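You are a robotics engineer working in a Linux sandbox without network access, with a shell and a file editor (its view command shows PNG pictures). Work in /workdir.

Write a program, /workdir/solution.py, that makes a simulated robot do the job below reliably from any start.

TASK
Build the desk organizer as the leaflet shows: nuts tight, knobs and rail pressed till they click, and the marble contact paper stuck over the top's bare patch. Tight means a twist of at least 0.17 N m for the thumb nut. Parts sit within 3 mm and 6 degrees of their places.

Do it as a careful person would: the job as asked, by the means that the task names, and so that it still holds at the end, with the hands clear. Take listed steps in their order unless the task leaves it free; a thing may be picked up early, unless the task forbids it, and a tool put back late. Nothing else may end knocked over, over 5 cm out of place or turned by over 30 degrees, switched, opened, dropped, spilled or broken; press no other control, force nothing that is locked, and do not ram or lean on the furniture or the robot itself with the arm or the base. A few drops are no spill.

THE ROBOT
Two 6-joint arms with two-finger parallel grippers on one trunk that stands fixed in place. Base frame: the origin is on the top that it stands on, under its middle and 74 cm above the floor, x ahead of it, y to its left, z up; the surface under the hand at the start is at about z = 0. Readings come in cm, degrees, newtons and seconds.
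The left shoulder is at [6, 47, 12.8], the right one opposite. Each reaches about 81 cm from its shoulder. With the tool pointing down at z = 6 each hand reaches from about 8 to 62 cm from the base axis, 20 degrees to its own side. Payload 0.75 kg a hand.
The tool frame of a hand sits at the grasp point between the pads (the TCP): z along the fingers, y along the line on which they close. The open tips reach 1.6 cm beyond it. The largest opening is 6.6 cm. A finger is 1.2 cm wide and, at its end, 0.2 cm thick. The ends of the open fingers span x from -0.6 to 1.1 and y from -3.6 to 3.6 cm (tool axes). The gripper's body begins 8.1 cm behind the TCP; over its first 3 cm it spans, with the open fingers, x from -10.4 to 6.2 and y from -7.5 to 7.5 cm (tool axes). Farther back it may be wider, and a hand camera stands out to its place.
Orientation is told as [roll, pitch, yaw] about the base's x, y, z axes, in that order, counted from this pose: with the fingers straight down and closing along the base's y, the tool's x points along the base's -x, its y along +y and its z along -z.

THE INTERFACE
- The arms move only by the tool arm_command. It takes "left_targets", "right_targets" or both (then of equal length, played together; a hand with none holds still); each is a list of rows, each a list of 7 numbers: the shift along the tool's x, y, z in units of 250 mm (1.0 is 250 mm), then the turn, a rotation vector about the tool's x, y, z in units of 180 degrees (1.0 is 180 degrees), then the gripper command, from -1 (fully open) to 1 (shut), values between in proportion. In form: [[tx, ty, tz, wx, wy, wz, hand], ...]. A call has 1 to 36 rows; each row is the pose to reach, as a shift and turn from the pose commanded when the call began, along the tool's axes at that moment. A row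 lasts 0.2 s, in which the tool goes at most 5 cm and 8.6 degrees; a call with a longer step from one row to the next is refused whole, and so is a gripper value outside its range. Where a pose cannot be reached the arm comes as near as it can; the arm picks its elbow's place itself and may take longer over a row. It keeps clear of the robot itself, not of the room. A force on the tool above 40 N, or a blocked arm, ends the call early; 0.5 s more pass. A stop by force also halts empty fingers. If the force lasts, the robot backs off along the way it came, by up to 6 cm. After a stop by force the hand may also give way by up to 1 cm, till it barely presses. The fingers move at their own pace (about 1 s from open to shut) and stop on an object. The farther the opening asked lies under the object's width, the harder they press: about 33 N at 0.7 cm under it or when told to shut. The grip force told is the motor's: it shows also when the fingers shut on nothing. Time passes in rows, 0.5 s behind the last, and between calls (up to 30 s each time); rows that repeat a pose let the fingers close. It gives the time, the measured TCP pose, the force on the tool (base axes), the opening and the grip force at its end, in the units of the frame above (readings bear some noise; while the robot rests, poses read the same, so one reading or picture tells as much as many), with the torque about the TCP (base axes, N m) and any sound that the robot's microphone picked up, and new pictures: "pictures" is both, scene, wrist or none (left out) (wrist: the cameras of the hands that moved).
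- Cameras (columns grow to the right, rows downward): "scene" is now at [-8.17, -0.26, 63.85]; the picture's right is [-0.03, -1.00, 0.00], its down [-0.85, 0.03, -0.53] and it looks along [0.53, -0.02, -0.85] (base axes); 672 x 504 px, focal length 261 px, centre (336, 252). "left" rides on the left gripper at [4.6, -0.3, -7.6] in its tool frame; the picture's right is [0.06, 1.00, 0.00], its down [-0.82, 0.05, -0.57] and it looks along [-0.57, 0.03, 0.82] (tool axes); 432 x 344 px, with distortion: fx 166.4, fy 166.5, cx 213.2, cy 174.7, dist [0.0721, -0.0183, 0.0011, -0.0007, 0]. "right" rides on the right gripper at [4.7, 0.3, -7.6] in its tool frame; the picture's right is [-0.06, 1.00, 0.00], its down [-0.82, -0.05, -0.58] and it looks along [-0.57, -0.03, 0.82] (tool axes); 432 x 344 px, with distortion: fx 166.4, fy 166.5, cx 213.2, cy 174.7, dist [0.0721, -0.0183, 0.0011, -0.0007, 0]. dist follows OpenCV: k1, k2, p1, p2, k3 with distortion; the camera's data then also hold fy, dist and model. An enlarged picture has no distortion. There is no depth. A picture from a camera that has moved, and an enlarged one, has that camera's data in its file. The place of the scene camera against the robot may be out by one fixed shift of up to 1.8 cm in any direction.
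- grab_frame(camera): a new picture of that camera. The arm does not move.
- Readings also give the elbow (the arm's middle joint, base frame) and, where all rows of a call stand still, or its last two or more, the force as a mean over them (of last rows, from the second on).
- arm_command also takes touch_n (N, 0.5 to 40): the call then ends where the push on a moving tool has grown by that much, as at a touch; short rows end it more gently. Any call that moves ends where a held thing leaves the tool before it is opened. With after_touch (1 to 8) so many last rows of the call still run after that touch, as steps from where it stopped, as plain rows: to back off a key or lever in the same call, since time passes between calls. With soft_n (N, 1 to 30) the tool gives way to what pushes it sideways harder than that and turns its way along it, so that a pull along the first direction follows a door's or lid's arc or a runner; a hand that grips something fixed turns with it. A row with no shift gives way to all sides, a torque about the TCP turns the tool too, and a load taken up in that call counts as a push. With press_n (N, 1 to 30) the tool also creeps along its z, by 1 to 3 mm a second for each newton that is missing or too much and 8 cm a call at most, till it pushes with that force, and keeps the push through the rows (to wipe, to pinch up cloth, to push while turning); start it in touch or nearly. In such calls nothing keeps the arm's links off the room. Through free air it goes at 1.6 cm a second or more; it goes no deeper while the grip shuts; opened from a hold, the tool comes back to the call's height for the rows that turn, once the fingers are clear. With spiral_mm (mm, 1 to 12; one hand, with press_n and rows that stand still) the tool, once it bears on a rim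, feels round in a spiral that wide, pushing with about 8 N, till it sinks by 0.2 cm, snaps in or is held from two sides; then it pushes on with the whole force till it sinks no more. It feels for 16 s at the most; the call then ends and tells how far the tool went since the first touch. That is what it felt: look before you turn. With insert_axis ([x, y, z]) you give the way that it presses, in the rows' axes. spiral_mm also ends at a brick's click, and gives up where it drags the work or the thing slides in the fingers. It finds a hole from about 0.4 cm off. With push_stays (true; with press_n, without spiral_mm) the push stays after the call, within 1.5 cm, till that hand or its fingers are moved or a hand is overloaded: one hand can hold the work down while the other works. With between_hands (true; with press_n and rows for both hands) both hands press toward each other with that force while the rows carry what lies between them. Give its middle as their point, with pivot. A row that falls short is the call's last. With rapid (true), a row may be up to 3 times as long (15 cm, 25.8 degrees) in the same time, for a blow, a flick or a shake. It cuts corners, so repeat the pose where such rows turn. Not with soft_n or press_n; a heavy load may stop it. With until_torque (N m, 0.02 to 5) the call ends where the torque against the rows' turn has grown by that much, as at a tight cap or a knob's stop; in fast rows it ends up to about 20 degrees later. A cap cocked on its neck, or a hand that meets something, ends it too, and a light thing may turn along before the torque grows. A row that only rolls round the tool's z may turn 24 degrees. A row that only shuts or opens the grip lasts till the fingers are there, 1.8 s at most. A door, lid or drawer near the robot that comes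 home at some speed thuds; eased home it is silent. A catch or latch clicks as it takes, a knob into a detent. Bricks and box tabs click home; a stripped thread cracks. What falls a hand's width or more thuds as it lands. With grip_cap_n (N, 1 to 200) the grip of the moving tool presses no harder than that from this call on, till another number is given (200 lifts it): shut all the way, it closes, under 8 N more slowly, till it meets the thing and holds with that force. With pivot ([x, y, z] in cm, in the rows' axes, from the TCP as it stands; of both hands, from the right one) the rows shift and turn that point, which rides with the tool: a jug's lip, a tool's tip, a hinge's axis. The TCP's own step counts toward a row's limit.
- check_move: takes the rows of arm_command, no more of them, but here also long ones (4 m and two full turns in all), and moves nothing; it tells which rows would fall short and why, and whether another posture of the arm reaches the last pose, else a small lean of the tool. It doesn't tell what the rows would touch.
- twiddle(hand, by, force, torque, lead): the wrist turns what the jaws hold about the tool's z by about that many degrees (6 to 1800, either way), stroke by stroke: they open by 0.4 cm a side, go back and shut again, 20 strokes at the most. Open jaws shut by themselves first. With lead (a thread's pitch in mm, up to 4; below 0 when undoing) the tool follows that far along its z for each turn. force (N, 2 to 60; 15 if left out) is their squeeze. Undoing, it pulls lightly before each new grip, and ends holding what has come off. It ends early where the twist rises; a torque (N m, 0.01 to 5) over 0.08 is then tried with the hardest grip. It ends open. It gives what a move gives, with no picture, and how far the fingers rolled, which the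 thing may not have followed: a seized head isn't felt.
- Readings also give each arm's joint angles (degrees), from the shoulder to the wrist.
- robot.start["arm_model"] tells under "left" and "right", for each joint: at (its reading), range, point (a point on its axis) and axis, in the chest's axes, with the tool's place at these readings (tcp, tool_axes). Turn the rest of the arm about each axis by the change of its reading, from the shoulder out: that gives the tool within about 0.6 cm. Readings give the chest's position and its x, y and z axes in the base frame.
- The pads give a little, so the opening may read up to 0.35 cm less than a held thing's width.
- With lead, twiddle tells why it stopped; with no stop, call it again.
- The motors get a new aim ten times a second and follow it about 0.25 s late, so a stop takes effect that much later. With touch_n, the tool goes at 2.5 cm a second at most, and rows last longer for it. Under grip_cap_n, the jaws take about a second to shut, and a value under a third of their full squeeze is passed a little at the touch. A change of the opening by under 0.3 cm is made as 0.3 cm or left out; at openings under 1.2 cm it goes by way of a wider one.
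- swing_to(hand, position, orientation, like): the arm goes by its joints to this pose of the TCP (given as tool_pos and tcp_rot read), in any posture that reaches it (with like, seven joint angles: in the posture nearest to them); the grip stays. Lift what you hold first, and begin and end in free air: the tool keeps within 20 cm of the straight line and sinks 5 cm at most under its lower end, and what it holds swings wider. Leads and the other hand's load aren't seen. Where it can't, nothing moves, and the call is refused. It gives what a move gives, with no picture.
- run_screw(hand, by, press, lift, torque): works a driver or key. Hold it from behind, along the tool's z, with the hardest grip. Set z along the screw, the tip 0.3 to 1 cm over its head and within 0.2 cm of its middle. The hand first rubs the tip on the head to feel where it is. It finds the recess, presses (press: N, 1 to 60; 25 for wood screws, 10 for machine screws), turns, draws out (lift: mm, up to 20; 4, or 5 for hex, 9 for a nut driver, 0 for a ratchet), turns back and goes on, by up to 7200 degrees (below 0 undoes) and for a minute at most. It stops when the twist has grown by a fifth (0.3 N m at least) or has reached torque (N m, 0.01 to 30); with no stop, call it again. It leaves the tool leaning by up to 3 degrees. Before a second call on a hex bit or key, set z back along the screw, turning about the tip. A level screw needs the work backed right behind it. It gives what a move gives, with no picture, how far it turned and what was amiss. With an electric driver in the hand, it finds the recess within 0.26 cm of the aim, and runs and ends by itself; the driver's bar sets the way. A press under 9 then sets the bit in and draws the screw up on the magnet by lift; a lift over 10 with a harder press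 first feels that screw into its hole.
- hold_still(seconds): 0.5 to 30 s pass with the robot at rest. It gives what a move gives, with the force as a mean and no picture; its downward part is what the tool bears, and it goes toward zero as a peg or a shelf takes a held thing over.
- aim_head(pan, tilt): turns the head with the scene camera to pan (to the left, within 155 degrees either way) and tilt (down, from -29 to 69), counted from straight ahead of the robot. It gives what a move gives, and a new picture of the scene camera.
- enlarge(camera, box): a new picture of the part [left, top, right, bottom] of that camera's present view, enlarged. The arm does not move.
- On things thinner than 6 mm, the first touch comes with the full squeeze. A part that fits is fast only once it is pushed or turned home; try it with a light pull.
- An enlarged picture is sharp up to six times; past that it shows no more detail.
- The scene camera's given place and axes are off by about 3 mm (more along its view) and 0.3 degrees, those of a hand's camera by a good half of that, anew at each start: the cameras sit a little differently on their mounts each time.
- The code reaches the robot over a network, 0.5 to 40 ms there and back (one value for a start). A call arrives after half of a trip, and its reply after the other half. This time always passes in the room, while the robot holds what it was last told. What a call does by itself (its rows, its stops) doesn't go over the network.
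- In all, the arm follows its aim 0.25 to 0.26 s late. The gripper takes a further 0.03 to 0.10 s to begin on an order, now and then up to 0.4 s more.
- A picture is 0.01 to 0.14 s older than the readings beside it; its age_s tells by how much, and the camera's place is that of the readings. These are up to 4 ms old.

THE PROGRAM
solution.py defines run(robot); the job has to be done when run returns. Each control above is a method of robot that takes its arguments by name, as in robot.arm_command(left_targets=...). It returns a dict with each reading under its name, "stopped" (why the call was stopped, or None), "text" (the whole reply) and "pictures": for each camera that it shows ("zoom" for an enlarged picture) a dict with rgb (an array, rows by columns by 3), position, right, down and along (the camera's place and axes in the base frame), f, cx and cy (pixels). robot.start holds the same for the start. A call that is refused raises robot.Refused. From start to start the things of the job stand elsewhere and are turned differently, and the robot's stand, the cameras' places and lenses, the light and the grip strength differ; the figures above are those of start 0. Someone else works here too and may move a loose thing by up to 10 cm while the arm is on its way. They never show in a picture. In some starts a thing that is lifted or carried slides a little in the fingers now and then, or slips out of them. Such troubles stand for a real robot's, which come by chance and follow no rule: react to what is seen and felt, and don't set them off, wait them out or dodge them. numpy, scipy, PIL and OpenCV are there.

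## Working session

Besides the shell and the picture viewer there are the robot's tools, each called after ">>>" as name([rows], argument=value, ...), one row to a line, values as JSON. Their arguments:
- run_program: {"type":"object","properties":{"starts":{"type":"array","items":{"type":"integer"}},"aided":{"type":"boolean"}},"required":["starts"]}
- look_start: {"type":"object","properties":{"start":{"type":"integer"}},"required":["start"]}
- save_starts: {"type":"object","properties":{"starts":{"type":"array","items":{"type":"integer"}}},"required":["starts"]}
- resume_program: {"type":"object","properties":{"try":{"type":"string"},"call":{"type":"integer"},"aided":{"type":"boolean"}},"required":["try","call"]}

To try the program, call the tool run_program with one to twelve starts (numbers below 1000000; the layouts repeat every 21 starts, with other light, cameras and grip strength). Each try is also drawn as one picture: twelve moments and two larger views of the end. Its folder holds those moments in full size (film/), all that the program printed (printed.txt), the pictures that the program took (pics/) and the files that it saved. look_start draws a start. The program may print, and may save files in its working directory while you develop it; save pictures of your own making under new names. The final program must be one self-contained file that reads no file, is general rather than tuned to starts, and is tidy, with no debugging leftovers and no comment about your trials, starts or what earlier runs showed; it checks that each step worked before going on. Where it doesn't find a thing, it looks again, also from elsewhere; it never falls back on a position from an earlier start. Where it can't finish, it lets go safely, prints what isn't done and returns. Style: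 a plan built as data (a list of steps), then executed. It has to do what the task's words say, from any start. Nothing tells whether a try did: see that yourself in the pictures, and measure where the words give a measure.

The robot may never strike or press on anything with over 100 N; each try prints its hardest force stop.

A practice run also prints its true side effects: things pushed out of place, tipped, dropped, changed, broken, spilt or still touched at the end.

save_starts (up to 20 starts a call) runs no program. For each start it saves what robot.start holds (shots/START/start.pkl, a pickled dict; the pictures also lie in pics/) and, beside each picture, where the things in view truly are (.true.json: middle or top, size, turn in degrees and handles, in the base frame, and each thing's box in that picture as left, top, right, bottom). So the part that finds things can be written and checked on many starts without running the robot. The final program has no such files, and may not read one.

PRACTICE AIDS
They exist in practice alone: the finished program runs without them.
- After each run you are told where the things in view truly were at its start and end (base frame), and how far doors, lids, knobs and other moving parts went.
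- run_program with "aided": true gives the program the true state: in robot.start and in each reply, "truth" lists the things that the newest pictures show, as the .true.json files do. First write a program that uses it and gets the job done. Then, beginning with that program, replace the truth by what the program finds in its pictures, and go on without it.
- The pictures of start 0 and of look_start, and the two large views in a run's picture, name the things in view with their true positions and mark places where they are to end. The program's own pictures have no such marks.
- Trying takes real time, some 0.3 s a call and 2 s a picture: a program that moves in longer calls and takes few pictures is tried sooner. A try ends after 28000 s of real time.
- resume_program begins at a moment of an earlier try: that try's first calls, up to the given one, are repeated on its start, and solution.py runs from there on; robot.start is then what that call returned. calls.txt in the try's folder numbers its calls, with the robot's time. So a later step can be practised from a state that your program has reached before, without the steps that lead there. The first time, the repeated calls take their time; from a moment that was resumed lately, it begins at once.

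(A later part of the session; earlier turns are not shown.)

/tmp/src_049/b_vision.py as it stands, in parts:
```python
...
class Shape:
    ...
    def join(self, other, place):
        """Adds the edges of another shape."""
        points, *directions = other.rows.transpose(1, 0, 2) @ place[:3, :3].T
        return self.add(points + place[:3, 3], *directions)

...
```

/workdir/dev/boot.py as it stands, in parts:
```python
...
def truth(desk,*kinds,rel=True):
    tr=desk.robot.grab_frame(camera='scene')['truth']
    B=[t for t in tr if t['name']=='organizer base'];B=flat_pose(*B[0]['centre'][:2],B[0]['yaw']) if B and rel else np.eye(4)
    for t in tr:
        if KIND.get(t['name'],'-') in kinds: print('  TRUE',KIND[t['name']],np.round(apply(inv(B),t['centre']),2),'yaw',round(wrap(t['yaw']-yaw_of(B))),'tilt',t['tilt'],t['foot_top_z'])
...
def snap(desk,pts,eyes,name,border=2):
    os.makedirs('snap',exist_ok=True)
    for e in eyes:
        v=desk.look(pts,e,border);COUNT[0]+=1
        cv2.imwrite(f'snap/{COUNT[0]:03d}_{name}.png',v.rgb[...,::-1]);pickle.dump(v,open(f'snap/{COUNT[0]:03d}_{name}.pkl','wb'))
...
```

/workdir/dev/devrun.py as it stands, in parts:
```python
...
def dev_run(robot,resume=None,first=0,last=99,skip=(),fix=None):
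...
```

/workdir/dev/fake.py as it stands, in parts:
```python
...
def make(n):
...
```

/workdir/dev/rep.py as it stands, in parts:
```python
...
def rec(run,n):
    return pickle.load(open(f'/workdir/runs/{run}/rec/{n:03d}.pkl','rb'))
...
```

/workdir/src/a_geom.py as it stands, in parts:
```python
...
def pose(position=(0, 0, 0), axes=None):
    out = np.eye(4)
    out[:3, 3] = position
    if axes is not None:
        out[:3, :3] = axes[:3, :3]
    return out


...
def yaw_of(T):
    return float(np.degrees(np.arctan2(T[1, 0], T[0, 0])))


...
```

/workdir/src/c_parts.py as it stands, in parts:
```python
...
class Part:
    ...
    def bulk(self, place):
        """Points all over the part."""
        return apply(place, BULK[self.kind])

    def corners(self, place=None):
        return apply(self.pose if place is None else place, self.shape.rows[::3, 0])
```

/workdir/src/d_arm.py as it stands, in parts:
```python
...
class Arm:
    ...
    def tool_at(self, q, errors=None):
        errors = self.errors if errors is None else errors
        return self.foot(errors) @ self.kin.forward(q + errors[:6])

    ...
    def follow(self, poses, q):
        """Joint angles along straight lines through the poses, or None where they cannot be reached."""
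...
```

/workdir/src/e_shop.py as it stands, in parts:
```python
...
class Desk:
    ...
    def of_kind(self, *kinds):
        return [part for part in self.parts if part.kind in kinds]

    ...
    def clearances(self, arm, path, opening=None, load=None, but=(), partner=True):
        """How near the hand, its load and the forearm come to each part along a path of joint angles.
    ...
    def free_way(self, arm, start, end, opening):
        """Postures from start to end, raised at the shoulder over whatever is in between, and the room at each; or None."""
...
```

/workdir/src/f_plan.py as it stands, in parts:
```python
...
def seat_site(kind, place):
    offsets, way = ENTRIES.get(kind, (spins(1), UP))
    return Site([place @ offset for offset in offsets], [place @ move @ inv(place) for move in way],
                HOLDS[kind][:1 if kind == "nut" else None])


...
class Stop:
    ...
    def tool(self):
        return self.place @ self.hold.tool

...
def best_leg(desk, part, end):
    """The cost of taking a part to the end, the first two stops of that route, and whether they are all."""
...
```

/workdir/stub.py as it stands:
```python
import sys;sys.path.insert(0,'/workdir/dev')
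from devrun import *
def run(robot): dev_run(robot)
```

```bash
cd /workdir; cat src/c_parts.py; cat dev/devrun.py; cat notes.sh
```

```text
from b_vision import *


# ----------------------------------------------------------------------------
# The kit: colours, shapes, and where the leaflet puts each part.
# The base's x runs towards the cups, its y towards the back.
# ----------------------------------------------------------------------------

def green(log):
    return ramp(log[..., 1] - log[..., 0], 0.05, 0.13) * ramp(log[..., 1] - log[..., 2], -0.07, 0.0)


def pink(log):
    return ramp(log[..., 0] - 2 * log[..., 1] + log[..., 2], 0.08, 0.16) * ramp(log[..., 0] - log[..., 1], 0.08, 0.16)


def yellow(log):
    return ramp(2 * log[..., 1] - log[..., 0] - log[..., 2], 0.1, 0.25) * ramp(log[..., 0] - log[..., 1], -0.04, 0.06)


def brown(log):
    return ramp(log[..., 0] - log[..., 2], 0.15, 0.25) * ramp(log[..., 1] - log[..., 2], 0.04, 0.1)


def blue(log):
    return ramp(log[..., 2] - log[..., 1], 0.12, 0.22)


def plain(log):
    return ramp(np.ptp(log, axis=-1), 0.4, 0.25)


COLOURS = {"upright": green, "drawer": pink, "nut": yellow, "knob": yellow, "rail": yellow, "block": brown, "bag": brown,
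           "stand": plain}

ROUND = ("nut", "knob", "tall cup", "short cup")
SMALL = (*ROUND, "rail", "drawer")
PANELS = ("upright", "back", "top")
DECK = 1.6
SLOT_DEPTH = 0.6
MIDDLE = -3.4
STUD_X = 10.2
STUD_TOP = 8.4
ROOF = DECK - SLOT_DEPTH + 5.6 + 0.8
RAIL_Y = 4.6
PATCH_Y = -1.0
PEG = 0.7
TOP_SEAT = shift(MIDDLE, 0, ROOF - 0.4)
PAPER_EDGE = np.array([0, 3.7, 0])


def make_base():
    shape = Shape(0.5).box(np.array([0, 0, DECK - 0.6]), [31, 12, 1.2])
    for k in (-1, 0, 1):
        shape.rectangle(shift(MIDDLE + 8 * k, -0.4, DECK), 0.88, 9.48)
    shape.rectangle(shift(MIDDLE, 4.9, DECK), 16.88, 0.47)
    for k in (-1, 1):
        shape.circle(shift(12.5, 2.9 * k, DECK), 2.25)
        x = MIDDLE + STUD_X * k
        for low, high in itertools.pairwise([DECK + 0.3, *np.linspace(ROOF, STUD_TOP - 0.2, 5)]):
            shape.rod([x, 0, low], [x, 0, high], 0.26)
        shape.solid([x, 0, STUD_TOP / 2], [0.35, 0.35, STUD_TOP])
    return shape


def make_top():
    """The top as it looks once its patch is covered."""
    shape = Shape(0.5).box(np.zeros(3), [22.8, 11.6, 0.8])
    for k in (-1, 1):
        shape.circle(shift(STUD_X * k, 0, 0.4), 0.38).circle(shift(7 * k, RAIL_Y, 0.4), 0.34)
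    return shape


def make_paper():
    """The outline leaves out the end that is bent up in the fingers."""
    shape = Shape(0.3).rectangle(np.eye(4), 15.6, 7.4).solid([0, 0, 0], [15.6, 7.4, 0.03])
    shape.rows = shape.rows[shape.rows[:, 0, 0] < 3]
    return shape


def make_drawer():
    """x across, y towards the open side, z out of the front."""
    shape = Shape(0.35).box(np.array([0, 0, 4.4]), [7, 4.7, 0.9]).box(np.array([0, -0.2, -0.45]), [7, 4.3, 8.8])
    return shape.circle(shift(z=4.85), 0.34).rectangle(frame([0, 1.95, -0.25], EY, EZ), 6.2, 8.4)


def lathe(shape, profile, x=0.0, bevel=0.0):
    """Adds round pieces (bottom, top, radius) on an upright axis."""
    for low, high, radius in profile:
        shape.rod([x, 0, low], [x, 0, high], radius)
        shape.circle(shift(x, 0, high), radius - bevel, rim=True).circle(shift(x, 0, low) @ TOOL_DOWN, radius, rim=True)
        for yaw in (0, 45, 90, 135):
            shape.boxes.append((flat_pose(x, 0, yaw, (low + high) / 2),
                                np.array([0.92 * radius, 0.38 * radius, (high - low) / 2])))
    return shape


def make_cup(height):
    return lathe(Shape(0.3), [(0, height, 2.2)]).circle(shift(z=height), 1.9)


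def make_knob():
    shank = lathe(Shape(0.12), [(0.05, PEG, 0.29), (PEG, 0.9, 0.65)]).rod([0, 0, 1.1], [0, 0, 1.7], 0.4)
    return lathe(shank, [(1.74, 2.57, 0.88)], bevel=0.09)


def make_rail():
    shape = Shape(0.2).rod([-6.2, 0, 3.8], [6.2, 0, 3.8], 0.3).solid([0, 0, 3.8], [14, 0.42, 0.42])
    for x in (-7, 7):
        shape.rod([x, 0, 0.9], [x, 0, 3.1], 0.3).solid([x, 0, 2.3], [0.42, 0.42, 3])
        lathe(shape, [(0.05, PEG, 0.29), (PEG, 0.9, 0.55)], x)
    return shape


def make_block():
    shape = Shape(0.4).box(np.array([0, 0, 0.9]), [18.0, 7.0, 1.8])
    for k in (-1, 1):
        shape.circle(shift(7 * k, 1.8, 1.8), 0.34).circle(shift(3.5 * k, -2.2, 1.8), 0.34)
    return shape


def make_leaflet():
    face = turn(EX, 64) @ shift(y=15.15)
    shape = Shape(0.7).rectangle(face, 42.5, 30.3)
    shape.boxes.append((face @ shift(z=-3), np.array([21.25, 15.15, 3])))
    return shape.rectangle(face @ shift(y=-1.15), 20.4, 26.4).rectangle(face @ shift(y=-1.15), 40.8, 8.8)


def make_fingers():
    shape = Shape(0.12)
    for s in (-1, 1):
        low, high = (-0.1, 3.307 * s, 1.6), (0.815, 3.307 * s, 1.6)
        shape.line(low, high, -s * EY, EZ).line(low, (-1.3, 3.63 * s, -1.5), -s * EY, np.array([-0.9, 0, 0.4]))
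        shape.line((0.815, 3.507 * s, 1.6), (1.206, 4.6 * s, -0.5), EX, np.array([0, 0.8 * s, 0.6]))
    return shape


SHAPES = {
    "base": make_base(),
    "upright": Shape(0.3).box(np.zeros(3), [9.4, 0.8, 5.6]),
    "back": Shape(0.3).box(np.zeros(3), [16.8, 0.4, 5.6]),
    "top": make_top().rectangle(shift(0, PATCH_Y, 0.4), 15.0, 6.8),
    "nut": lathe(Shape(0.15), [(0, 1.1, 0.79), (1.12, 2.06, 1.23)]),
    "paper": make_paper(),
    "rail": make_rail(),
    "drawer": make_drawer(),
    "knob": make_knob(),
    "tall cup": make_cup(9.0),
    "short cup": make_cup(4.5),
    "rack": Shape(0.6).box(np.array([0, -6.8, 1.15]), [22.8, 17.2, 2.3]),
    "stand": Shape(0.5).box(np.array([0, 0, 3.0]), [16.6, 5.6, 6.0]),
    "block": make_block(),
    "leaflet": make_leaflet(),
    "bag": Shape(0.8).box(np.array([0, 0, 8.0]), [28.0, 15.0, 16.0]),
}
# Where parts are kept: in the rack, on the peeling stand and in the block.
HOMES = [("rack", "top", shift(z=6.6) @ turn(EX, 90)), ("rack", "back", shift(0, -4.6, 3.6)),
         *(("rack", "upright", shift(x, y, 3.6)) for x, y in ((-6.3, -13.8), (6.3, -13.8), (0, -9.2))),
         ("stand", "paper", shift(0, -1.75, 6.0)), ("block", "rail", shift(0, 1.8, 1.8 - PEG)),
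         *(("block", "knob", shift(x, -2.2, 1.8 - PEG)) for x in (-3.5, 3.5))]
for keeper, kept, home in HOMES[:6]:
    SHAPES[keeper].join(SHAPES[kept], home)
FINGERS = make_fingers()
BULK = {kind: np.concatenate([apply(box, grid_points(-half, half, 2.0)) for box, half in shape.boxes[::2 if kind in ROUND else 1]])
        for kind, shape in SHAPES.items()}
# The paper hangs from its end while it is carried.
BULK["paper"] = grid_points([2, -3.7, -14], [7.8, 3.7, 0], 2.0)
# How a part may be put down on the desk; and how it may lie there after a fall, first of all on its side.
STANCES = {"drawer": [shift(z=4.85), shift(z=2.35) @ turn(EX, 90)], "rail": [shift(0, 2, 0.62) @ turn(EX, 95), np.eye(4)],
           "upright": [shift(z=2.8)], "back": [shift(z=2.8)], "top": [shift(z=5.8) @ turn(EX, 90)], "paper": [shift(z=3)]}
FALLEN = {"drawer": [shift(z=3.5) @ turn(EY, angle) for angle in (-90, 90)],
          "knob": [shift(0, 1.5, 0.44) @ turn(EX, 76), shift(z=2.6) @ TOOL_DOWN],
          **{kind: [shift(0, height / 2, radius) @ turn(EX, 90), shift(z=height) @ TOOL_DOWN]
             for kind, radius, height in (("nut", 1.25, 2.1), ("tall cup", 2.2, 9.0), ("short cup", 2.2, 4.5))}}


def looks_round(kind, place):
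    return kind in ROUND and abs(place[2, 2]) > 0.95


@dataclass(eq=False)
class Part:
    """A thing on the desk. It lies at pose, or sits at seat on the base, or is held at grasp in a hand."""
    kind: str
    pose: np.ndarray
    seat: np.ndarray = None
    grasp: np.ndarray = None
    fast: bool = False
    # Of the last look: how many points of its outline were in sight, and the share of them that lay on edges.
    count: int = 0
    support: float = 0.0

    def shape(self):
        return SHAPES[self.kind]

    @property
    def toppled(self):
        return self.kind in ROUND and self.pose[2, 2] < 0.5 and self.pose[2, 3] < 2.5 - 7 * self.pose[2, 2]

    def bulk(self, place):
        """Points all over the part."""
        return apply(place, BULK[self.kind])

    def corners(self, place=None):
        return apply(self.pose if place is None else place, self.shape.rows[::3, 0])
from boot import *
import h_steps,g_skills,io,contextlib
def failed(desk,step,e):
    print(step.name,'FAILED',str(e)[:110],'call',desk.robot.n);e_shop.note('FAILED '+traceback.format_exc(limit=-3))
    snap(desk,desk.base.corners(),[None],'fail',8)
    show_truth(desk,step.kind)
h_steps.SNAP=snap;h_steps.TRUTH=show_truth;h_steps.FAILED=failed
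def dev_run(robot,resume=None,first=0,last=99,skip=(),fix=None):
    desk=load(robot,resume) if resume else Desk(Proxy(robot))
    if fix: fix(desk)
    t0=time.time()
    for k,step in enumerate(h_steps.PLAN):
        if k<first or k>last or k in skip: continue
        with contextlib.redirect_stdout(io.StringIO()): save(desk,f's{k}')
        e_shop.note(f'#### {k} {step.name} call {desk.robot.n} t {desk.robot.t} real {time.time()-t0:.0f} cpu {time.process_time():.0f}')
        flaw=h_steps.attempt(desk,step)
        show_truth(desk,step.kind,rel=step.kind!='base')
        if flaw: print('NOT DONE',k,step.name)
        if flaw and not (step.bring and desk.seated(step.kind,step.seat)) or os.path.exists('/workdir/STOP'):
            h_steps.empty_hands(desk);break
    save(desk,'end');print('real',round(time.time()-t0),'cpu',round(time.process_time()))
# notes.sh FROM TO RUN...
a=$1;b=$2;shift;shift
for d in "$@"; do echo == $d; awk -v a=$a -v b=$b 'BEGIN{k=a} /^####/{k=$2} k>=a&&k<=b' runs/$d/notes.txt | grep -vE '^cal|^errors|\[fit|^(left|right)_|^chest|^head|  measure|^ *~|^ *\^|^$|Traceback|devrun|step.skill|raise Tr|^ *File |return perform|step.bring|step.finish' | sed 's/  */ /g;s/\[ /[/g;s/ \]/]/g;s/\b0\./\./g' | cut -c1-170; done
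```

```bash
cd /workdir; sh notes.sh 6 6 052_start10 | head -c 3500; sed -n '262,272p' runs/052_start10/calls.txt | cut -c1-260; ls runs/052_start10/snap | head; cat dev/boot.py | head -c 5000
```

```text
== 052_start10
#### 6 lay the top on call 255 t 373.4 real 907 cpu 126
leg top True left 2.1 .44 [6.69 5.7 109.17 34.48 75.63 -114.74] [33.35 57.59 54.13 75.49 109.53 -34.01] []
 gripped top .73 [-.04 .07 .2 . -.34 .1]
 desk.travel(stop.arm, path[-1], opening, rest=1)
 arm.play(path, np.interp(rooms, [1.5, 4.5], [8, 24]), rest)
 raise (OutOfReach if "short" in reply["stopped"] else Trouble)(f"the {self.name} arm was stopped: {reply['stopped']}")
d_arm.Trouble: the left arm was stopped: stopped in row 6 (left hand): the held thing left the tool; the commanded pose is now the measured one
 TRUE top [-32.25 3.16 2.8] yaw -22 tilt 180 [2.4, 3.2]
 job = Fitting(desk, kind, desk.base, seat)
 self.part, self.stop = fetch(desk, kind, site)
d_arm.Trouble: no top is in sight and within reach
 TRUE top [-32.25 3.16 2.8] yaw -22 tilt 180 [2.4, 3.2]
 job = Fitting(desk, kind, desk.base, seat)
 self.part, self.stop = fetch(desk, kind, site)
d_arm.Trouble: no top is in sight and within reach
 TRUE top [-32.25 3.16 2.8] yaw -22 tilt 180 [2.4, 3.2]
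 job = Fitting(desk, kind, desk.base, seat)
 self.part, self.stop = fetch(desk, kind, site)
d_arm.Trouble: no top is in sight and within reach
 TRUE top [-32.25 3.16 2.8] yaw -22 tilt 180 [2.4, 3.2]
 job = Fitting(desk, kind, desk.base, seat)
 self.part, self.stop = fetch(desk, kind, site)
d_arm.Trouble: no top is in sight and within reach
 TRUE top [-32.25 3.16 2.8] yaw -22 tilt 180 [2.4, 3.2]
 job = Fitting(desk, kind, desk.base, seat)
 self.part, self.stop = fetch(desk, kind, site)
d_arm.Trouble: no top is in sight and within reach
 TRUE top [-32.25 3.16 2.8] yaw -22 tilt 180 [2.4, 3.2]
 job = Fitting(desk, kind, desk.base, seat)
 self.part, self.stop = fetch(desk, kind, site)
d_arm.Trouble: no top is in sight and within reach
 TRUE top [-32.25 3.16 2.8] yaw -22 tilt 180 [2.4, 3.2]
 TRUE top [-32.25 3.16 2.8] yaw -22 tilt 180 [2.4, 3.2]
262 380.5 s enlarge
263 380.5 s enlarge
264 382.2 s arm_command
265 383.1 s arm_command
266 384.0 s arm_command
267 385.1 s arm_command
268 386.4 s arm_command
269 388.7 s arm_command
270 388.7 s enlarge
271 388.8 s grab_frame
272 389.7 s arm_command
149_fail.pkl
149_fail.png
168_fail.pkl
168_fail.png
187_fail.pkl
187_fail.png
206_fail.pkl
206_fail.png
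225_fail.pkl
225_fail.png
import sys,pickle,os,time,traceback
sys.path.insert(0,'/workdir/dev')
from util import *
import e_shop
START=int(os.getcwd().split('start')[-1].split('_')[0]) if 'start' in os.getcwd() else -1
KIND={'organizer base':'base','short upright':'upright','back panel':'back','top panel':'top','little drawer':'drawer','tall cup':'tall cup','short cup':'short cup','marble contact paper':'paper','thumb nut':'nut','drawer knob':'knob','brass rail':'rail'}
class Proxy:
    def __init__(s,robot,n=0):
        s.r=robot;s.start=robot.start;s.Refused=robot.Refused;s.n=n;s.truth='truth' in robot.start;s.f=open('log.txt','a');s.t=0
    def __getattr__(s,name):
        def call(**k):
            brief={a:(len(b) if 'targets' in a else np.round(b,1).tolist() if isinstance(b,list) else b) for a,b in k.items()}
            try: r=getattr(s.r,name)(**k)
            except s.Refused as e:
                s.f.write(f'   REFUSED {name} {brief} {e}\n');s.f.flush();raise
            s.n+=1;s.last=r;s.t=r.get('time_s',s.t)
            if r.get('truth'): s.truth=r['truth']
            extra=[l for l in r['text'].splitlines() if not l.startswith(('left_','right_','chest','head pan','time_s')) and 'pics/' not in l] if name!='enlarge' else ''
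            s.f.write(f"{s.n} t{s.t} {name} {brief} {r['stopped'] or ''} {' | '.join(extra)[:400]}\n");s.f.flush()
            return r
        return call
def from_truth(desk,truth):
    for t in truth:
        k=KIND.get(t['name'])
        if not k: continue
        x,y,z=t['centre'];yaw=t['yaw'];foot=t['foot_top_z'][0]
        P=flat_pose(x,y,yaw,z if k in('upright','back','top','paper') else 4.85 if k=='drawer' else foot)
        if k=='rail' and t['tilt']>45: P=flat_pose(x,y,yaw)@STANCES['rail'][0]
        if k=='top': desk.parts.append(Part('rack',flat_pose(x,y,yaw)));P=P@turn(EX,90)
        if k=='paper': desk.parts.append(Part('stand',P@shift(0,1.75,-6)))
        desk.parts.append(Part(k,P))
        if k=='base': desk.base=desk.parts[-1]
def save(desk,name):
    r=desk.robot
    for o in (desk,*desk.arms): o.robot=None
    pickle.dump((r.n,desk),open(name+'.pkl','wb'))
    for o in (desk,*desk.arms): o.robot=r
    print('saved',name,'call',r.n,'t',r.t)
def load(robot,fn):
    n,desk=pickle.load(open(fn,'rb'));r=Proxy(robot,n)
    desk.left.partner,desk.right.partner=desk.right,desk.left
    if not hasattr(desk,'greys'): desk.greys={'scene':[],'left':[],'right':[]}
    for a in desk.arms:
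        if a.hold is not None:
            for hs in HOLDS.values():
                for h in hs:
                    if np.allclose(h.tool,a.hold.tool) and h.width==a.hold.width: a.hold=h
    for o in (desk,*desk.arms): o.robot=r
    return desk
def boot(robot,cached=True):
    robot=Proxy(robot);desk=Desk(robot)
    for a in desk.arms: a.swing(Arm.REST)
    desk.scene=robot.aim_head(pan=0,tilt=55)['pictures']['scene']
    from_truth(desk,robot.truth)
    fn=f'/workdir/cache/cal{START}.pkl'
    if cached and os.path.exists(fn):
        desk.left.errors,desk.right.errors,desk.scene_errors=pickle.load(open(fn,'rb'))
        for a in desk.arms: a.tool=a.tool_at(a.q)
    else:
        keep=[p.pose.copy() for p in desk.parts]
        desk.calibrate()
        print('base',desk.base.pose[:2,3],yaw_of(desk.base.pose),'true',keep[0][:2,3],yaw_of(keep[0]))
        for p,k in zip(desk.parts[1:],keep[1:]): p.pose=k
        pickle.dump((desk.left.errors,desk.right.errors,desk.scene_errors),open(fn,'wb'))
    return desk
def truth(desk,*kinds,rel=True):
    tr=desk.robot.grab_frame(camera='scene')['truth']
    B=[t for t in tr if t['name']=='organizer base'];B=flat_pose(*B[0]['centre'][:2],B[0]['yaw']) if B and rel else np.eye(4)
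    for t in tr:
        if KIND.get(t['name'],'-') in kinds: print('  TRUE',KIND[t['name']],np.round(apply(inv(B),t['centre']),2),'yaw',round(wrap(t['yaw']-yaw_of(B))),'tilt',t['tilt'],t['foot_top_z'])
COUNT=[0]
def show(ss,x):
    os.makedirs('fits',exist_ok=True)
    vs=[]
    for s in ss:
        if not any(s.view is v for v in vs): vs.append(s.view)
    for v in vs:
        COUNT[0]+=1;cv2.imwrite(f'fits/{COUNT[0]:03d}.jpg',label(draw([s for s in ss if s.view is v],x,1.5 if v.size[0]<500 else 1),str(COUNT[0])))
e_shop.SHOW=show
def record(desk,views,doubts):
    os.makedirs('rec',exist_ok=True);r=desk.robot
    for o in (desk,*desk.arms): o.robot=None
    keep=desk.scene,desk.lenses;desk.scene=desk.lenses=None
    for v in views: v._log=None
    pickle.dump((desk,views,doubts),open(f'rec/{COUNT[0]+1:03d}.pkl','wb'))
    desk.scene,desk.lenses=keep
    for o in (desk,*desk.arms): o.robot=r
    note('  [fit %d call %d]'%(COUNT[0]+1,r.n))
e_shop.RECORD=record
import builtins
def quiet(*words):
    with open('notes.txt','a') as f: print(*(np.round(w,2) if isinstance(w,(np.ndarray,float)) else w for w in words),file=f)
if START>=0:
    for m in list(sys.modules.values()):
        if getattr(m,'note',None) is e_shop.note and m is not e_shop: m.note=quiet
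    e_shop.note=note=quiet
def snap(desk,pts
```

```bash
cd /workdir; grep -H "held thing left" runs/*/log.txt | cut -c1-150 | sed 's/runs\///;s/\/log.txt//;s/arm_command//' | head -60
```

```text
019_start0:367 t497.6  {'left_targets': 6, 'until_torque': 0.25} stopped in row 6 (left hand): the held thing left the tool; t
019_start0:369 t498.5  {'left_targets': 2, 'grip_cap_n': 200} stopped in row 1 (left hand): the held thing left the tool; the 
020_start0:385 t507.5  {'left_targets': 2} stopped in row 1 (left hand): the held thing left the tool; the commanded pose is n
024_start0:460 t570.1  {'left_targets': 1} stopped in row 1 (left hand): the held thing left the tool; the commanded pose is n
024_start0:461 t570.7  {'left_targets': 2} stopped in row 1 (left hand): the held thing left the tool; the commanded pose is n
032_start0:493 t577.4  {'right_targets': 12} stopped in row 9 (right hand): the held thing left the tool; the commanded pose i
049_start13:543 t690.2  {'left_targets': 2} stopped in row 2 (left hand): the held thing left the tool; the commanded pose is 
049_start14:1075 t1345.6  {'right_targets': 27} stopped in row 25 (right hand): the held thing left the tool; the commanded po
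049_start14:1344 t1689.8  {'left_targets': 2} stopped in row 2 (left hand): the held thing left the tool; the commanded pose i
049_start5:590 t734.8  {'left_targets': 2} stopped in row 2 (left hand): the held thing left the tool; the commanded pose is n
049_start5:745 t916.1  {'right_targets': 2} stopped in row 2 (right hand): the held thing left the tool; the commanded pose is
049_start8:293 t364.3  {'left_targets': 19} stopped in row 6 (left hand): the held thing left the tool; the commanded pose is 
052_start10:269 t388.7  {'left_targets': 19} stopped in row 6 (left hand): the held thing left the tool; the commanded pose is
052_start15:954 t1269.6  {'right_targets': 26} stopped in row 1 (right hand): the held thing left the tool; the commanded pose
052_start9:608 t772.9  {'right_targets': 2} stopped in row 2 (right hand): the held thing left the tool; the commanded pose is
```

```bash
cd /workdir; cat dev/wy.py | head -30; grep -n "fit 14[0-9]" runs/052_start10/notes.txt; cat dev/rep.py; sed -n '262,270p' runs/052_start10/log.txt | cut -c1-400; sed -n '291,294p' runs/049_start8/log.txt | cut -c1-400
```

```text
import sys,pickle;sys.path.insert(0,'/workdir/dev')
from why import *
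import boot
def ld(run,k):
    d=boot.load(type('R',(),{'start':{},'Refused':Exception})(),f'/workdir/runs/{run}/{k}.pkl');return d
if __name__=='__main__':
  k=int(sys.argv[1])
  for run in sys.argv[2:]:
    d=ld(run,f's{k}');st=PLAN[k];site=seat_site(st.kind,d.base.pose@st.seat)
    print(run,d.base.pose[:2,3],yaw_of(d.base.pose),d.left.errors[:6])
    for p in d.loose(st.kind): print(' take',p.pose[:3,3]);why(d,p,take_site(p))
    print(' leave');why(d,p,site)
    print([(p.kind,p.pose[:2,3].round().tolist(),round(yaw_of(p.pose))) for p in d.of_kind(*FURNITURE)])
396:  [fit 140 call 257]
398:  [fit 141 call 257]
400:  [fit 142 call 258]
402:  [fit 143 call 259]
404:  [fit 144 call 260]
406:  [fit 145 call 260]
408:  [fit 146 call 260]
411:  [fit 147 call 263]
import sys;sys.path.insert(0,'/workdir/dev')
from util import *
import e_shop
IMS=[]
def show(ss,x):
    vs=[]
    for s in ss:
        if not any(s.view is v for v in vs): vs.append(s.view)
    for v in vs: IMS.append(draw([s for s in ss if s.view is v],x,1.5 if v.size[0]<500 else 1))
e_shop.SHOW=show
def rec(run,n):
    return pickle.load(open(f'/workdir/runs/{run}/rec/{n:03d}.pkl','rb'))
def rect(v,T,xr,yr,s=150,step=.2):
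    xs=np.arange(xr[0],xr[1],1/s);ys=np.arange(yr[1],yr[0],-1/s)
    P=np.stack([*np.meshgrid(xs,ys),np.zeros((len(ys),len(xs)))],-1)
    im=cv2.remap(v.rgb[...,::-1].copy(),v.project(apply(T,P)).astype(np.float32),None,cv2.INTER_CUBIC);o=im.copy()
    for k in range(-100,100):
        c=(255,255,0) if k%5 else (0,0,255)
        cv2.line(o,(int((k*step-xr[0])*s),0),(int((k*step-xr[0])*s),9999),c);cv2.line(o,(0,int((yr[1]-k*step)*s)),(9999,int((yr[1]-k*step)*s)),c)
    return cv2.addWeighted(im,.7,o,.3,0)
if __name__=='__main__':
    for n in sys.argv[2:]:
        desk,views,doubts=rec(sys.argv[1],int(n));desk.measure(views,doubts)
    mont(IMS,3)
262 t380.5 enlarge {'camera': 'left', 'box': [113, 0, 424, 248]}  
263 t380.5 enlarge {'camera': 'scene', 'box': [155, 191, 262, 272]}  
264 t382.2 arm_command {'left_targets': 5}  left joints allow a turn about the tool's z of: [60.0, -290.0]
265 t383.1 arm_command {'left_targets': 2}  left joints allow a turn about the tool's z of: [60.0, -290.0]
266 t384.0 arm_command {'left_targets': 2}  left joints allow a turn about the tool's z of: [60.0, -290.0]
267 t385.1 arm_command {'left_targets': 2}  left joints allow a turn about the tool's z of: [60.0, -290.0]
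268 t386.4 arm_command {'left_targets': 4}  left joints allow a turn about the tool's z of: [60.0, -280.0]
269 t388.7 arm_command {'left_targets': 19} stopped in row 6 (left hand): the held thing left the tool; the commanded pose is now the measured one left joints allow a turn about the tool's z of: [70.0, -270.0] | stopped in row 6 (left hand): the held thing left the tool; the commanded pose is now the measured one
270 t388.7 enlarge {'camera': 'scene', 'box': [237, 199, 438, 350]}  
291 t360.7 arm_command {'left_targets': 2}  left joints allow a turn about the tool's z of: [50.0, -290.0]
292 t362.1 arm_command {'left_targets': 4}  left joints allow a turn about the tool's z of: [50.0, -290.0]
293 t364.3 arm_command {'left_targets': 19} stopped in row 6 (left hand): the held thing left the tool; the commanded pose is now the measured one left joints allow a turn about the tool's z of: [60.0, -280.0] | stopped in row 6 (left hand): the held thing left the tool; the commanded pose is now the measured one
294 t364.3 enlarge {'camera': 'scene', 'box': [241, 199, 419, 332]}  
```

```bash
cd /tmp; cat > /tmp/t10.py <<'E'
import sys;sys.path.insert(0,'/workdir/dev')
from wy import *
from rep import rec
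np.set_printoptions(precision=1,suppress=True,linewidth=200)
d,v,_=rec('052_start10',147)
top=d.of_kind('top')[0]
site=seat_site('top',d.base.pose@TOP_SEAT)
c,take,leave,direct=best_leg(d,top,site)
arm=take.arm;print(take.q,leave.q, take.hold.tool)
T=top.pose@take.hold.tool
q0=arm.follow([m@T for m in take.way],take.q)[-1]
top.grasp=inv(take.hold.tool);arm.held=top;arm.width=.73
q1=arm.follow([site.way[-1]@leave.tool],leave.q)[-1]
way=d.free_way(arm,q0,q1,.73)
for q,r in way:
    P=arm.tool_at(q)@top.grasp
    cl=d.clearances(arm,[q],.73,top.bulk(top.grasp))
    print(q,round(r,1),'top',P[:3,3],'n',P[:3,2].round(2),'minz',top.bulk(P)[:,2].min().round(1),{getattr(k,'kind',k):round(x,1) for k,x in cl.items() if x<4})
print([(p.kind,p.pose[:3,3],round(yaw_of(p.pose))) for p in d.parts])
E
python3 /tmp/t10.py 2>&1 | cut -c1-250 | head -60
```

```text
[   6.7    5.7  109.2   34.5   75.6 -114.7] [ 33.3  57.6  54.1  75.5 109.5 -34. ] [[-0.9  0.   0.5 -0.1]
 [-0.5  0.  -0.9  5.4]
 [ 0.  -1.   0.   0. ]
 [ 0.   0.   0.   1. ]]
[   6.7   -5.8  105.2   33.7   81.2 -111.4] 1.7 top [38.3 32.5 15.4] n [-0.9  0.3 -0.1] minz 9.2 {}
[   8.6   -2.1  101.5   36.8   83.3 -105.6] 5.0 top [38.4 30.1 15.7] n [-0.9  0.3 -0.1] minz 9.5 {}
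[ 10.5   1.5  97.8  39.9  85.5 -99.8] 5.0 top [38.4 27.6 16. ] n [-1.   0.3 -0. ] minz 9.1 {}
[ 12.4   5.2  94.1  43.   87.6 -94. ] 5.0 top [38.3 25.2 16.3] n [-1.   0.2  0.1] minz 8.8 {}
[ 14.3   8.8  90.4  46.   89.7 -88.2] 5.0 top [38.1 22.8 16.6] n [-1.   0.2  0.2] minz 8.7 {}
[ 16.2  12.5  86.8  49.1  91.8 -82.4] 5.0 top [37.7 20.5 16.9] n [-0.9  0.2  0.3] minz 8.8 {}
[ 18.1  16.1  83.1  52.2  93.9 -76.6] 5.0 top [37.2 18.3 17.2] n [-0.9  0.2  0.4] minz 9.1 {}
[ 20.   19.8  79.4  55.2  96.  -70.8] 5.0 top [36.6 16.1 17.5] n [-0.9  0.2  0.5] minz 9.5 {}
[ 21.9  23.4  75.7  58.3  98.1 -65. ] 4.7 top [35.9 14.1 17.8] n [-0.8  0.2  0.6] minz 10.1 {}
[ 23.8  27.1  72.   61.4 100.2 -59.2] 4.2 top [35.  12.1 18. ] n [-0.8  0.1  0.7] minz 10.8 {}
[ 25.7  30.7  68.4  64.4 102.3 -53.4] 4.2 top [34.1 10.4 18.2] n [-0.7  0.1  0.7] minz 11.6 {}
[ 27.6  34.3  64.7  67.5 104.4 -47.6] 4.4 top [33.2  8.7 18.4] n [-0.6  0.1  0.8] minz 12.5 {}
[ 29.5  38.   61.   70.6 106.5 -41.8] 5.0 top [32.1  7.2 18.5] n [-0.5  0.1  0.9] minz 13.5 {}
[ 31.4  41.6  57.3  73.7 108.6 -36. ] 5.0 top [31.   5.9 18.6] n [-0.4  0.1  0.9] minz 14.5 {}
[ 33.3  45.3  53.6  76.7 110.7 -30.2] 5.0 top [29.9  4.7 18.7] n [-0.3  0.1  0.9] minz 15.4 {}
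[ 33.3  54.3  53.6  76.7 110.7 -30.2] 2.7 top [30.2  4.5 11.8] n [-0.2 -0.   1. ] minz 10.3 {'base': np.float64(3.0), 'upright': np.float64(3.6)}
[('base', array([30.3,  1.1,  0.1]), -89), ('leaflet', array([58.5,  2.8, -0. ]), -90), ('rack', array([38.2, 32.5,  0. ]), -110), ('upright', array([29.8,  4.5,  3.9]), -179), ('upright', array([29.7, 12.5,  3.9]), 1), ('upright', array([29.9, -3.5,
```

```bash
cd /workdir; sed -n '/^def snap/,$p' dev/boot.py; cat > solution.py <<'E'
import sys;sys.path.insert(0,'/workdir/dev')
from devrun import *
def run(robot):
    old=Arm.send
    def fix(desk):
        def send(self,aims,**o):
            if self.held and len(aims)>10:
                for k in range(0,8):
                    r=old(self,aims[k:k+1],**o)
                    print(k,self.tool[:3,3].round(1),self.width,r['left_grasp_force'],r['left_contact_force'],r['stopped'])
                    truth(desk,'top',rel=False)
                    snap(desk,self.held.corners(),[None],'row',8)
                    if r['stopped']: break
                raise SystemExit
            return old(self,aims,**o)
        Arm.send=send
    try: dev_run(robot,'/workdir/runs/052_start10/s6.pkl',6,6,fix=fix)
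    except SystemExit: pass
E
```

```text
def snap(desk,pts,eyes,name,border=2):
    os.makedirs('snap',exist_ok=True)
    for e in eyes:
        v=desk.look(pts,e,border);COUNT[0]+=1
        cv2.imwrite(f'snap/{COUNT[0]:03d}_{name}.png',v.rgb[...,::-1]);pickle.dump(v,open(f'snap/{COUNT[0]:03d}_{name}.pkl','wb'))
def show_truth(desk,*kinds,rel=True):
    import io,contextlib
    b=io.StringIO()
    if not desk.robot.truth: return
    with contextlib.redirect_stdout(b): truth(desk,*kinds,rel=rel)
    note(b.getvalue().rstrip())
```

>>> resume_program(try="052_start10", call=255, aided=true)

```text
start 10: the program ran to its end; ended at 394 s after 24 calls; force stops 0; side effects: none; picture: runs/053_start10/film.png
truly, at the start (base frame, cm): organizer base middle [29.7, 0.9, 4.2], turned -89.0 degrees; short upright middle [26.9, 42.9, 3.6], turned -110.0 degrees; short upright middle [22.6, 31.0, 3.6], turned -110.0 degrees; short upright middle [29.1, 35.4, 3.6], turned -110.0 degrees; back panel middle [33.4, 33.8, 3.6], turned -110.0 degrees; top panel middle [37.7, 32.2, 6.6], turned -110.0 degrees; little drawer middle [52.0, -19.2, 4.9], turned -82.0 degrees; little drawer middle [62.8, -34.0, 4.9], turned -1.0 degrees; tall cup middle [19.5, -23.5, 4.5], turned -145.0 degrees; short cup middle [14.5, 4.0, 2.3], turned 60.0 degrees; marble contact paper middle [38.5, -26.0, 6.0], turned -86.0 degrees; thumb nut middle [32.3, -28.8, 1.1], turned 39.0 degrees; thumb nut middle [50.7, -47.8, 1.1], turned 111.0 degrees; drawer knob middle [40.6, -7.0, 1.3], turned 60.0 degrees; drawer knob middle [44.9, -9.1, 1.3], turned -16.0 degrees; brass rail middle [43.0, 12.6, 0.4], turned 64.0 degrees
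truly, at the end (base frame, cm): organizer base middle [29.9, 0.8, 4.2], turned -89.0 degrees; short upright middle [29.4, 4.2, 3.8], turned -179.0 degrees; short upright middle [29.3, 12.3, 3.8], turned -179.0 degrees; short upright middle [29.5, -3.7, 3.8], turned -179.0 degrees; back panel middle [34.7, 4.3, 3.8], turned 91.0 degrees; top panel middle [37.5, 31.9, 6.6], turned -110.0 degrees; little drawer middle [52.0, -19.2, 4.9], turned -82.0 degrees; little drawer middle [62.8, -34.0, 4.9], turned -1.0 degrees; tall cup middle [19.5, -23.5, 4.5], turned -145.0 degrees; short cup middle [14.5, 4.0, 2.3], turned 60.0 degrees; marble contact paper middle [38.5, -26.0, 6.0], turned -86.0 degrees; thumb nut middle [32.3, -28.8, 1.1], turned 39.0 degrees; thumb nut middle [50.7, -47.8, 1.1], turned 111.0 degrees; drawer knob middle [40.6, -7.0, 1.3], turned 60.0 degrees; drawer knob middle [44.9, -9.1, 1.3], turned -16.0 degrees; brass rail middle [43.0, 12.6, 0.4], turned 64.0 degrees
0 [37.8 32.7 17. ] 0.74 32.9 [1.1, 0.8, -5.0] None
  TRUE top [37.6 32.2 11.7] yaw -110 tilt 93 [5.7, 17.6]
1 [37.7 32.7 18.8] 0.9 0.1 [-0.6, 1.0, -4.1] None
  TRUE top [37.7 32.3  8.4] yaw -111 tilt 89 [2.4, 14.4]
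2 [37.7 32.7 19.6] 0.0 26.0 [-1.4, -0.6, 0.6] stopped in row 1 (left hand): the held thing left the tool; the commanded pose is now the measured one
  TRUE top [37.5 31.9  6.6] yaw -110 tilt 90 [0.8, 12.4]
```

```bash
cd /workdir; cp stub.py solution.py; cd /tmp; python3 /workdir/dev/wy.py 13 052_start18 2>&1 | cut -c1-220 | head -c 5000; cat /workdir/dev/why.py | head -40; cat /workdir/dev/fake.py
```

```text
052_start18 [30.136  0.584] -76.62423137227601 [ 0.853  0.169  0.175 -4.357  1.262  0.347]
 take [ 54.397 -36.863   4.844]
   r sta path path fix fix fix fix fix fix fix fix fix fix fix . . . . . . . . . . . . . . . . fix+tal+lea fix+tal+sta . . . . . . . . . . . .
 leave
   l bas+top+Non fix+Non fix+Non fix+Non fix+Non fix+Non fix+Non fix+Non fix+Non fix+Non . . . . . . . . . . . . 2 . 1 . 1 . 4 top path path 1 path path path path fix 1 1 1 1 3 5
   r . . . . fix+Non fix+Non fix+Non fix+Non fix+Non fix+Non fix+Non Non fix+Non kno+Non fix+Non Non kno+Non bas+kno+Non 1 1 1 1 1 1 1 1 1 1 5 6 . . 1 path path path path fix 1 1 1 1 2 5
[('leaflet', [58.0, 1.0], -90), ('rack', [39.0, 36.0], -92), ('bag', [31.0, -62.0], 180), ('block', [46.0, 2.0], -90), ('stand', [37.0, -27.0], -103)]
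from fake import *
import collections
def why(desk,part,site,arms=None,short=False):
    for arm in arms or desk.arms:
        out=[]
        for i,hold in enumerate(site.holds or HOLDS[part.kind]):
            r='.'
            for place in site.places:
              for spin in ALIKE[part.kind]:
                T=place@spin@hold.tool
                for q in arm.postures(T):
                    bad=[(getattr(o,'kind',str(o))[:3]) for o,v in desk.clearances(arm,[q],hold.opening,None,[part],False).items() if v<.1]
                    r='+'.join(bad) or 'path'
            s=best_stop(desk,arm,part,hold,site,20)
            out.append(f'{s.cost:.0f}' if s else r)
        if set(out)!={'.'}: print('  ',arm.name[0],dict(collections.Counter(out)) if short else ' '.join(out))
def S(P,offs=(np.eye(4),),way=UP,holds=None): return Site([P@o for o in offs],[P@m@inv(P) for m in way],holds)
if __name__=='__main__':
  edge=np.array([0,3.7,0]);raised=lambda a,h:shift(z=h)@turn_about(edge,EX,-a)
  for n in map(int,sys.argv[2:]):
    desk=make(n);B=desk.base.pose;k=sys.argv[1];p=desk.of_kind(k)[0];print(n,p.pose[:2,3],round(yaw_of(p.pose)),B[:2,3])
    desk.parts=[q for q in desk.parts if q.kind not in('upright','back')]
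    if k!='top': desk.put(desk.of_kind('top')[0],B@shift(MIDDLE,0,7))
    why(desk,p,Site([p.pose]))
    why(desk,p,{'paper':S(B@shift(MIDDLE,-1,7.4),[shift(z=1.8)],[raised(25,1),raised(55,3)]),'top':S(B@shift(MIDDLE,0,7),[shift(z=1.2)@turn(EX,11)]),'rail':S(B@shift(MIDDLE,4.6,6.7))}[k],{'paper':[desk.right],'top':[desk.left]}.get(k))
# kinematic stand-in for the robot: checks planning on the saved layouts
import sys;sys.path.insert(0,'/workdir/dev')
from boot import *
import h_steps,g_skills,f_plan,e_survey
class Fake:
    class Refused(Exception): pass
    def __init__(s,n):
        s.start=pickle.load(open(f'/workdir/shots/{n}/start.pkl','rb'));s.t=0;s.state=dict(s.start)
    def set(s,arm,aim,near):
        s.aims[arm.name]=aim;q=arm.kin.nearest(aim,near)
        if q is None: print('UNREACHABLE aim');q=near
        q=q+arm.sag(q);T=arm.kin.forward(q);h=arm.name
        s.state.update({h+'_tool_pos':T[:3,3],h+'_tcp_rot':Rotation.from_matrix((T@TOOL_DOWN)[:3,:3]).as_euler('xyz',degrees=True),h+'_joint angles':np.insert(q,2,0),'text':'heard: snap','stopped':None})
    def arm_command(s,left_targets=None,right_targets=None,**k):
        arm=s.desk.left if left_targets else s.desk.right;rows=left_targets or right_targets;s.t+=.5+.2*len(rows)
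        s.set(arm,s.aims[arm.name]@twist(np.array(rows[-1][:6])*[25,25,25,180,180,180]),arm.goal)
        s.state[arm.name+'_grip_width']=max(arm.opening,s.w.get(arm.name,0) if arm.held or s.picking else 2.4 if any(f.name in('regrip','tighten_nuts','wind') for f in traceback.extract_stack()) else 0)
        s.state[arm.name+'_torque']=[0,0,.5 if any(f.name=='tighten_nuts' for f in traceback.extract_stack()) else .1]
        return s.state
    def swing_to(s,hand,position,orientation,like):
        s.set(getattr(s.desk,hand),pose(position,Rotation.from_euler('xyz',orientation,degrees=True).as_matrix())@TOOL_DOWN,np.array(like)[Kinematics.JOINTS]);return s.state
Arm.BAND=Arm.BAND*0
Desk.look=lambda *a,**k:None
Desk.measure=lambda *a:True
real=g_skills.pick
def fpick(desk,part,stop):
    r=desk.robot;r.picking=True;r.w[stop.arm.name]=stop.hold.width-.1
    try: real(desk,part,stop)
    finally: r.picking=False
g_skills.pick=fpick
EXTRA={0:('knob',53,30),4:('knob',55,-33),7:('nut',45,-25),12:('knob',53,-1)}
def make(n):
    r=Fake(n);desk=r.desk=Desk(r);r.aims={};r.w={};r.picking=False
    for a in desk.arms: a.swing(Arm.REST)
    desk.parts=pickle.load(open(f'/workdir/cache/parts{n}.pkl','rb'));desk.base=desk.parts[0]
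    rng=np.random.default_rng(n+100*int(os.environ.get('SEED',0)))
    for p in desk.parts*bool(int(os.environ.get('SEED',0))): p.pose=nudged(p.pose,on_desk(rng.normal(size=3)*[.5,.5,1]))
    if n in EXTRA and missing(desk,EXTRA[n][0]): desk.parts.append(Part(EXTRA[n][0],shift(*EXTRA[n][1:])))
    desk.fixtures += [(pose(bag.pose[:3, 3]) @ place, half) for bag in desk.of_kind("bag") for place, half in SURROUNDINGS]
    return desk
if __name__=='__main__':
    LAST=[];ras=f_plan.all_stops
    def fas(*a): LAST.append(a);return ras(*a)
    for m in (f_plan,g_skills,h_steps): m.all_stops=fas
    verbose='-v' in sys.argv
    for n in [int(a) for a in sys.argv[1:] if a.isdigit()]:
        log=[]
        def nt(*w):
            if verbose and not w[0].startswith(' '): print(*(np.round(x,1) if isinstance(x,(np.ndarray,float)) else x for x in w))
            if w[0]=='leg': log.append(f"{w[1][:4]}{'' if w[2] else '*'}{w[3][0].upper()}{w[4]:.0f}")
            if w[0]=='trial': log.append(f'<{w[1][0]:.0f},{w[1][1]:.0f},{w[2]:.0f}:{w[3].sum():.0f}>')
            if w[0]=='park': log.append('PARK:'+w[1])
            if w[0]=='reach': log.append(f"({w[2][0].upper()}{w[3]:.0f})")
        for m in (e_shop,g_skills,h_steps,f_plan): m.note=nt
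        desk=make(n);t0=time.process_time()
        for step in PLAN[1:]:
            t=time.process_time()
            try: perform(desk,step);desk.clear_view()
            except Exception as e:
                log.append(f'\n   !!{step.name}: {e} '+'>'.join(f'{f.name}:{f.lineno}' for f in traceback.extract_tb(e.__traceback__)[2:])+'\n')
                if not isinstance(e,(Trouble,ValueError)): break
                if '-w' in sys.argv:
                    import why
                    r=desk.robot;r.n=0;save(desk,f'/tmp/f{n}')
                    print('base',desk.base.pose[:2,3],[(p.kind,p.pose[:3,3].round(),round(yaw_of(p.pose))) for p in desk.loose(*SMALL) if p.kind==step.kind or p.kind in str(e)])
                    for a in LAST[-2:]*('reach' in str(e) and 'far' not in str(e)): print(a[1].kind,a[2].places[0][:3,3]);why.why(*a[:4],short=True)
                    break
                for a in desk.arms: a.held=None;a.swing(Arm.REST)
                if step.seat is not None and desk.loose(step.kind):
                    desk.loose(step.kind)[0].seat=step.seat;desk.set_base(desk.base.pose)
            if time.process_time()-t>6: log.append(f'[{time.process_time()-t:.0f}s]')
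        print(n,' '.join(l for l in log if not (l[-1] in '0123' and not l[-2].isdigit()) and not (l[0]=='(' and l[-2] in '0123')),f'sim {desk.robot.t:.0f} cpu {time.process_time()-t0:.0f}',flush=True)
```

View /workdir/runs/052_start10/snap/149_fail.png

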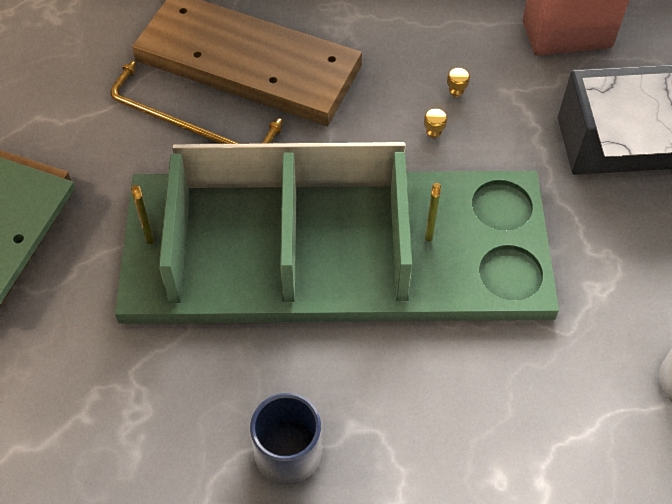

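```bash
cd /tmp; cat > /tmp/b.py <<'E'
import sys;sys.path.insert(0,'/workdir/dev')
from wy import *
for n in range(20):
    d=make(n)
    print(n,' '.join(f"{p.kind[:4]}({p.pose[0,3]:.0f},{p.pose[1,3]:.0f},{yaw_of(p.pose):.0f})" for p in d.of_kind('base','bag','leaflet','drawer','block','rack','stand')))
E
python3 /tmp/b.py; ls /workdir/runs/052_start18/film | head -3;  ls /workdir/shots/18/pics
```

```text
0 base(32,2,-87) leaf(57,6,-90) rack(42,38,-81) bag(42,64,-90) bloc(46,2,-89) draw(48,-27,104) draw(32,-44,-179) stan(38,-25,-97)
1 base(23,4,-12) leaf(57,8,-89) rack(39,36,-82) bag(43,63,-90) bloc(46,3,-90) draw(57,-35,-36) draw(49,-16,100) stan(38,-22,-96)
2 base(27,2,-90) leaf(53,-2,-90) rack(33,33,-83) bag(38,62,90) bloc(41,2,-90) draw(47,-19,-74) draw(21,-21,-76) stan(36,-26,-89)
3 base(32,-2,-88) leaf(54,6,-92) rack(32,27,-106) bag(44,57,-90) bloc(45,-3,-91) draw(21,-42,102) draw(56,-22,141) stan(30,-35,-93)
4 base(32,-9,-90) leaf(58,-5,-90) rack(29,27,-65) bag(42,54,-90) bloc(45,-7,-90) draw(48,-46,-143) draw(47,-33,78) stan(37,-36,-92)
5 base(31,-11,-95) leaf(54,-8,-87) rack(34,25,-95) bag(41,52,-90) bloc(46,-8,-99) draw(56,-36,53) draw(16,-33,-77) stan(41,-38,-88)
6 base(32,-7,94) leaf(58,-4,-89) rack(40,26,-84) bag(43,56,-90) bloc(46,-4,-90) draw(60,-41,-4) draw(49,-30,-50) stan(39,-34,-95)
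7 base(29,-3,-91) leaf(53,-5,-90) rack(29,27,-82) bag(38,56,90) bloc(41,-4,-90) draw(32,-55,-169) draw(41,-27,176) stan(27,-36,-102)
8 base(34,-0,-94) leaf(58,5,-91) rack(47,30,-114) bag(44,62,90) bloc(47,0,-87) draw(46,-16,96) draw(60,-39,-41) stan(33,-28,-62)
9 base(24,5,-106) leaf(57,4,-90) rack(47,37,-91) bag(42,64,-90) bloc(45,4,-90) draw(40,-43,-180) draw(59,-29,-61) stan(45,-24,-87)
10 base(30,-1,-89) leaf(58,1,-90) rack(38,31,-110) bag(43,61,-90) bloc(48,7,-114) draw(63,-36,-2) draw(52,-21,-82) stan(40,-27,-86)
11 base(15,12,-90) leaf(53,7,-89) rack(46,34,-76) bag(41,63,90) bloc(46,5,-91) draw(47,-10,0) draw(48,-32,-10) stan(38,-28,-90)
12 base(34,3,-90) leaf(58,2,-90) rack(34,36,-88) bag(43,62,-90) bloc(48,2,-100) draw(50,-17,-56) draw(46,-41,-178) stan(40,-28,-87)
13 base(27,2,-90) leaf(56,7,-91) rack(44,32,-98) bag(41,62,-90) bloc(40,8,-90) draw(37,-44,108) draw(56,-22,-156) stan(40,-29,-81)
14 base(31,-5,-90) leaf(56,-5,-87) rack(30,28,-88) bag(42,56,-90) bloc(46,-1,-88) draw(33,-55,53) draw(58,-35,-130) stan(41,-33,-74)
15 base(28,-4,-90) leaf(54,-4,-91) rack(37,28,-81) bag(39,57,91) bloc(42,-3,-90) draw(37,-51,-129) draw(11,-23,-147) stan(41,-30,-98)
16 base(21,0,86) leaf(46,5,-87) rack(39,35,-85) bag(32,62,-87) bloc(34,2,-90) draw(42,-41,155) draw(37,-15,-38) stan(26,-31,-74)
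17 base(20,-1,102) leaf(53,1,-83) rack(36,33,-90) bag(42,61,-90) bloc(45,1,-90) draw(20,-44,-60) draw(52,-33,-78) stan(41,-30,-107)
18 base(21,7,-128) leaf(56,2,-90) rack(38,37,-92) bag(41,63,-90) bloc(44,3,-90) draw(24,-30,101) draw(53,-36,-28) stan(36,-27,-103)
19 base(33,1,-90) leaf(59,14,-90) rack(45,31,-91) bag(44,63,-90) bloc(48,3,-90) draw(18,-29,-153) draw(67,-36,-176) stan(43,-26,-75)
00_0s.png
01_81s.png
02_141s.png
000_left.json
000_left.png
000_left.true.json
000_right.json
000_right.png
000_right.true.json
000_scene.json
000_scene.png
000_scene.true.json
```

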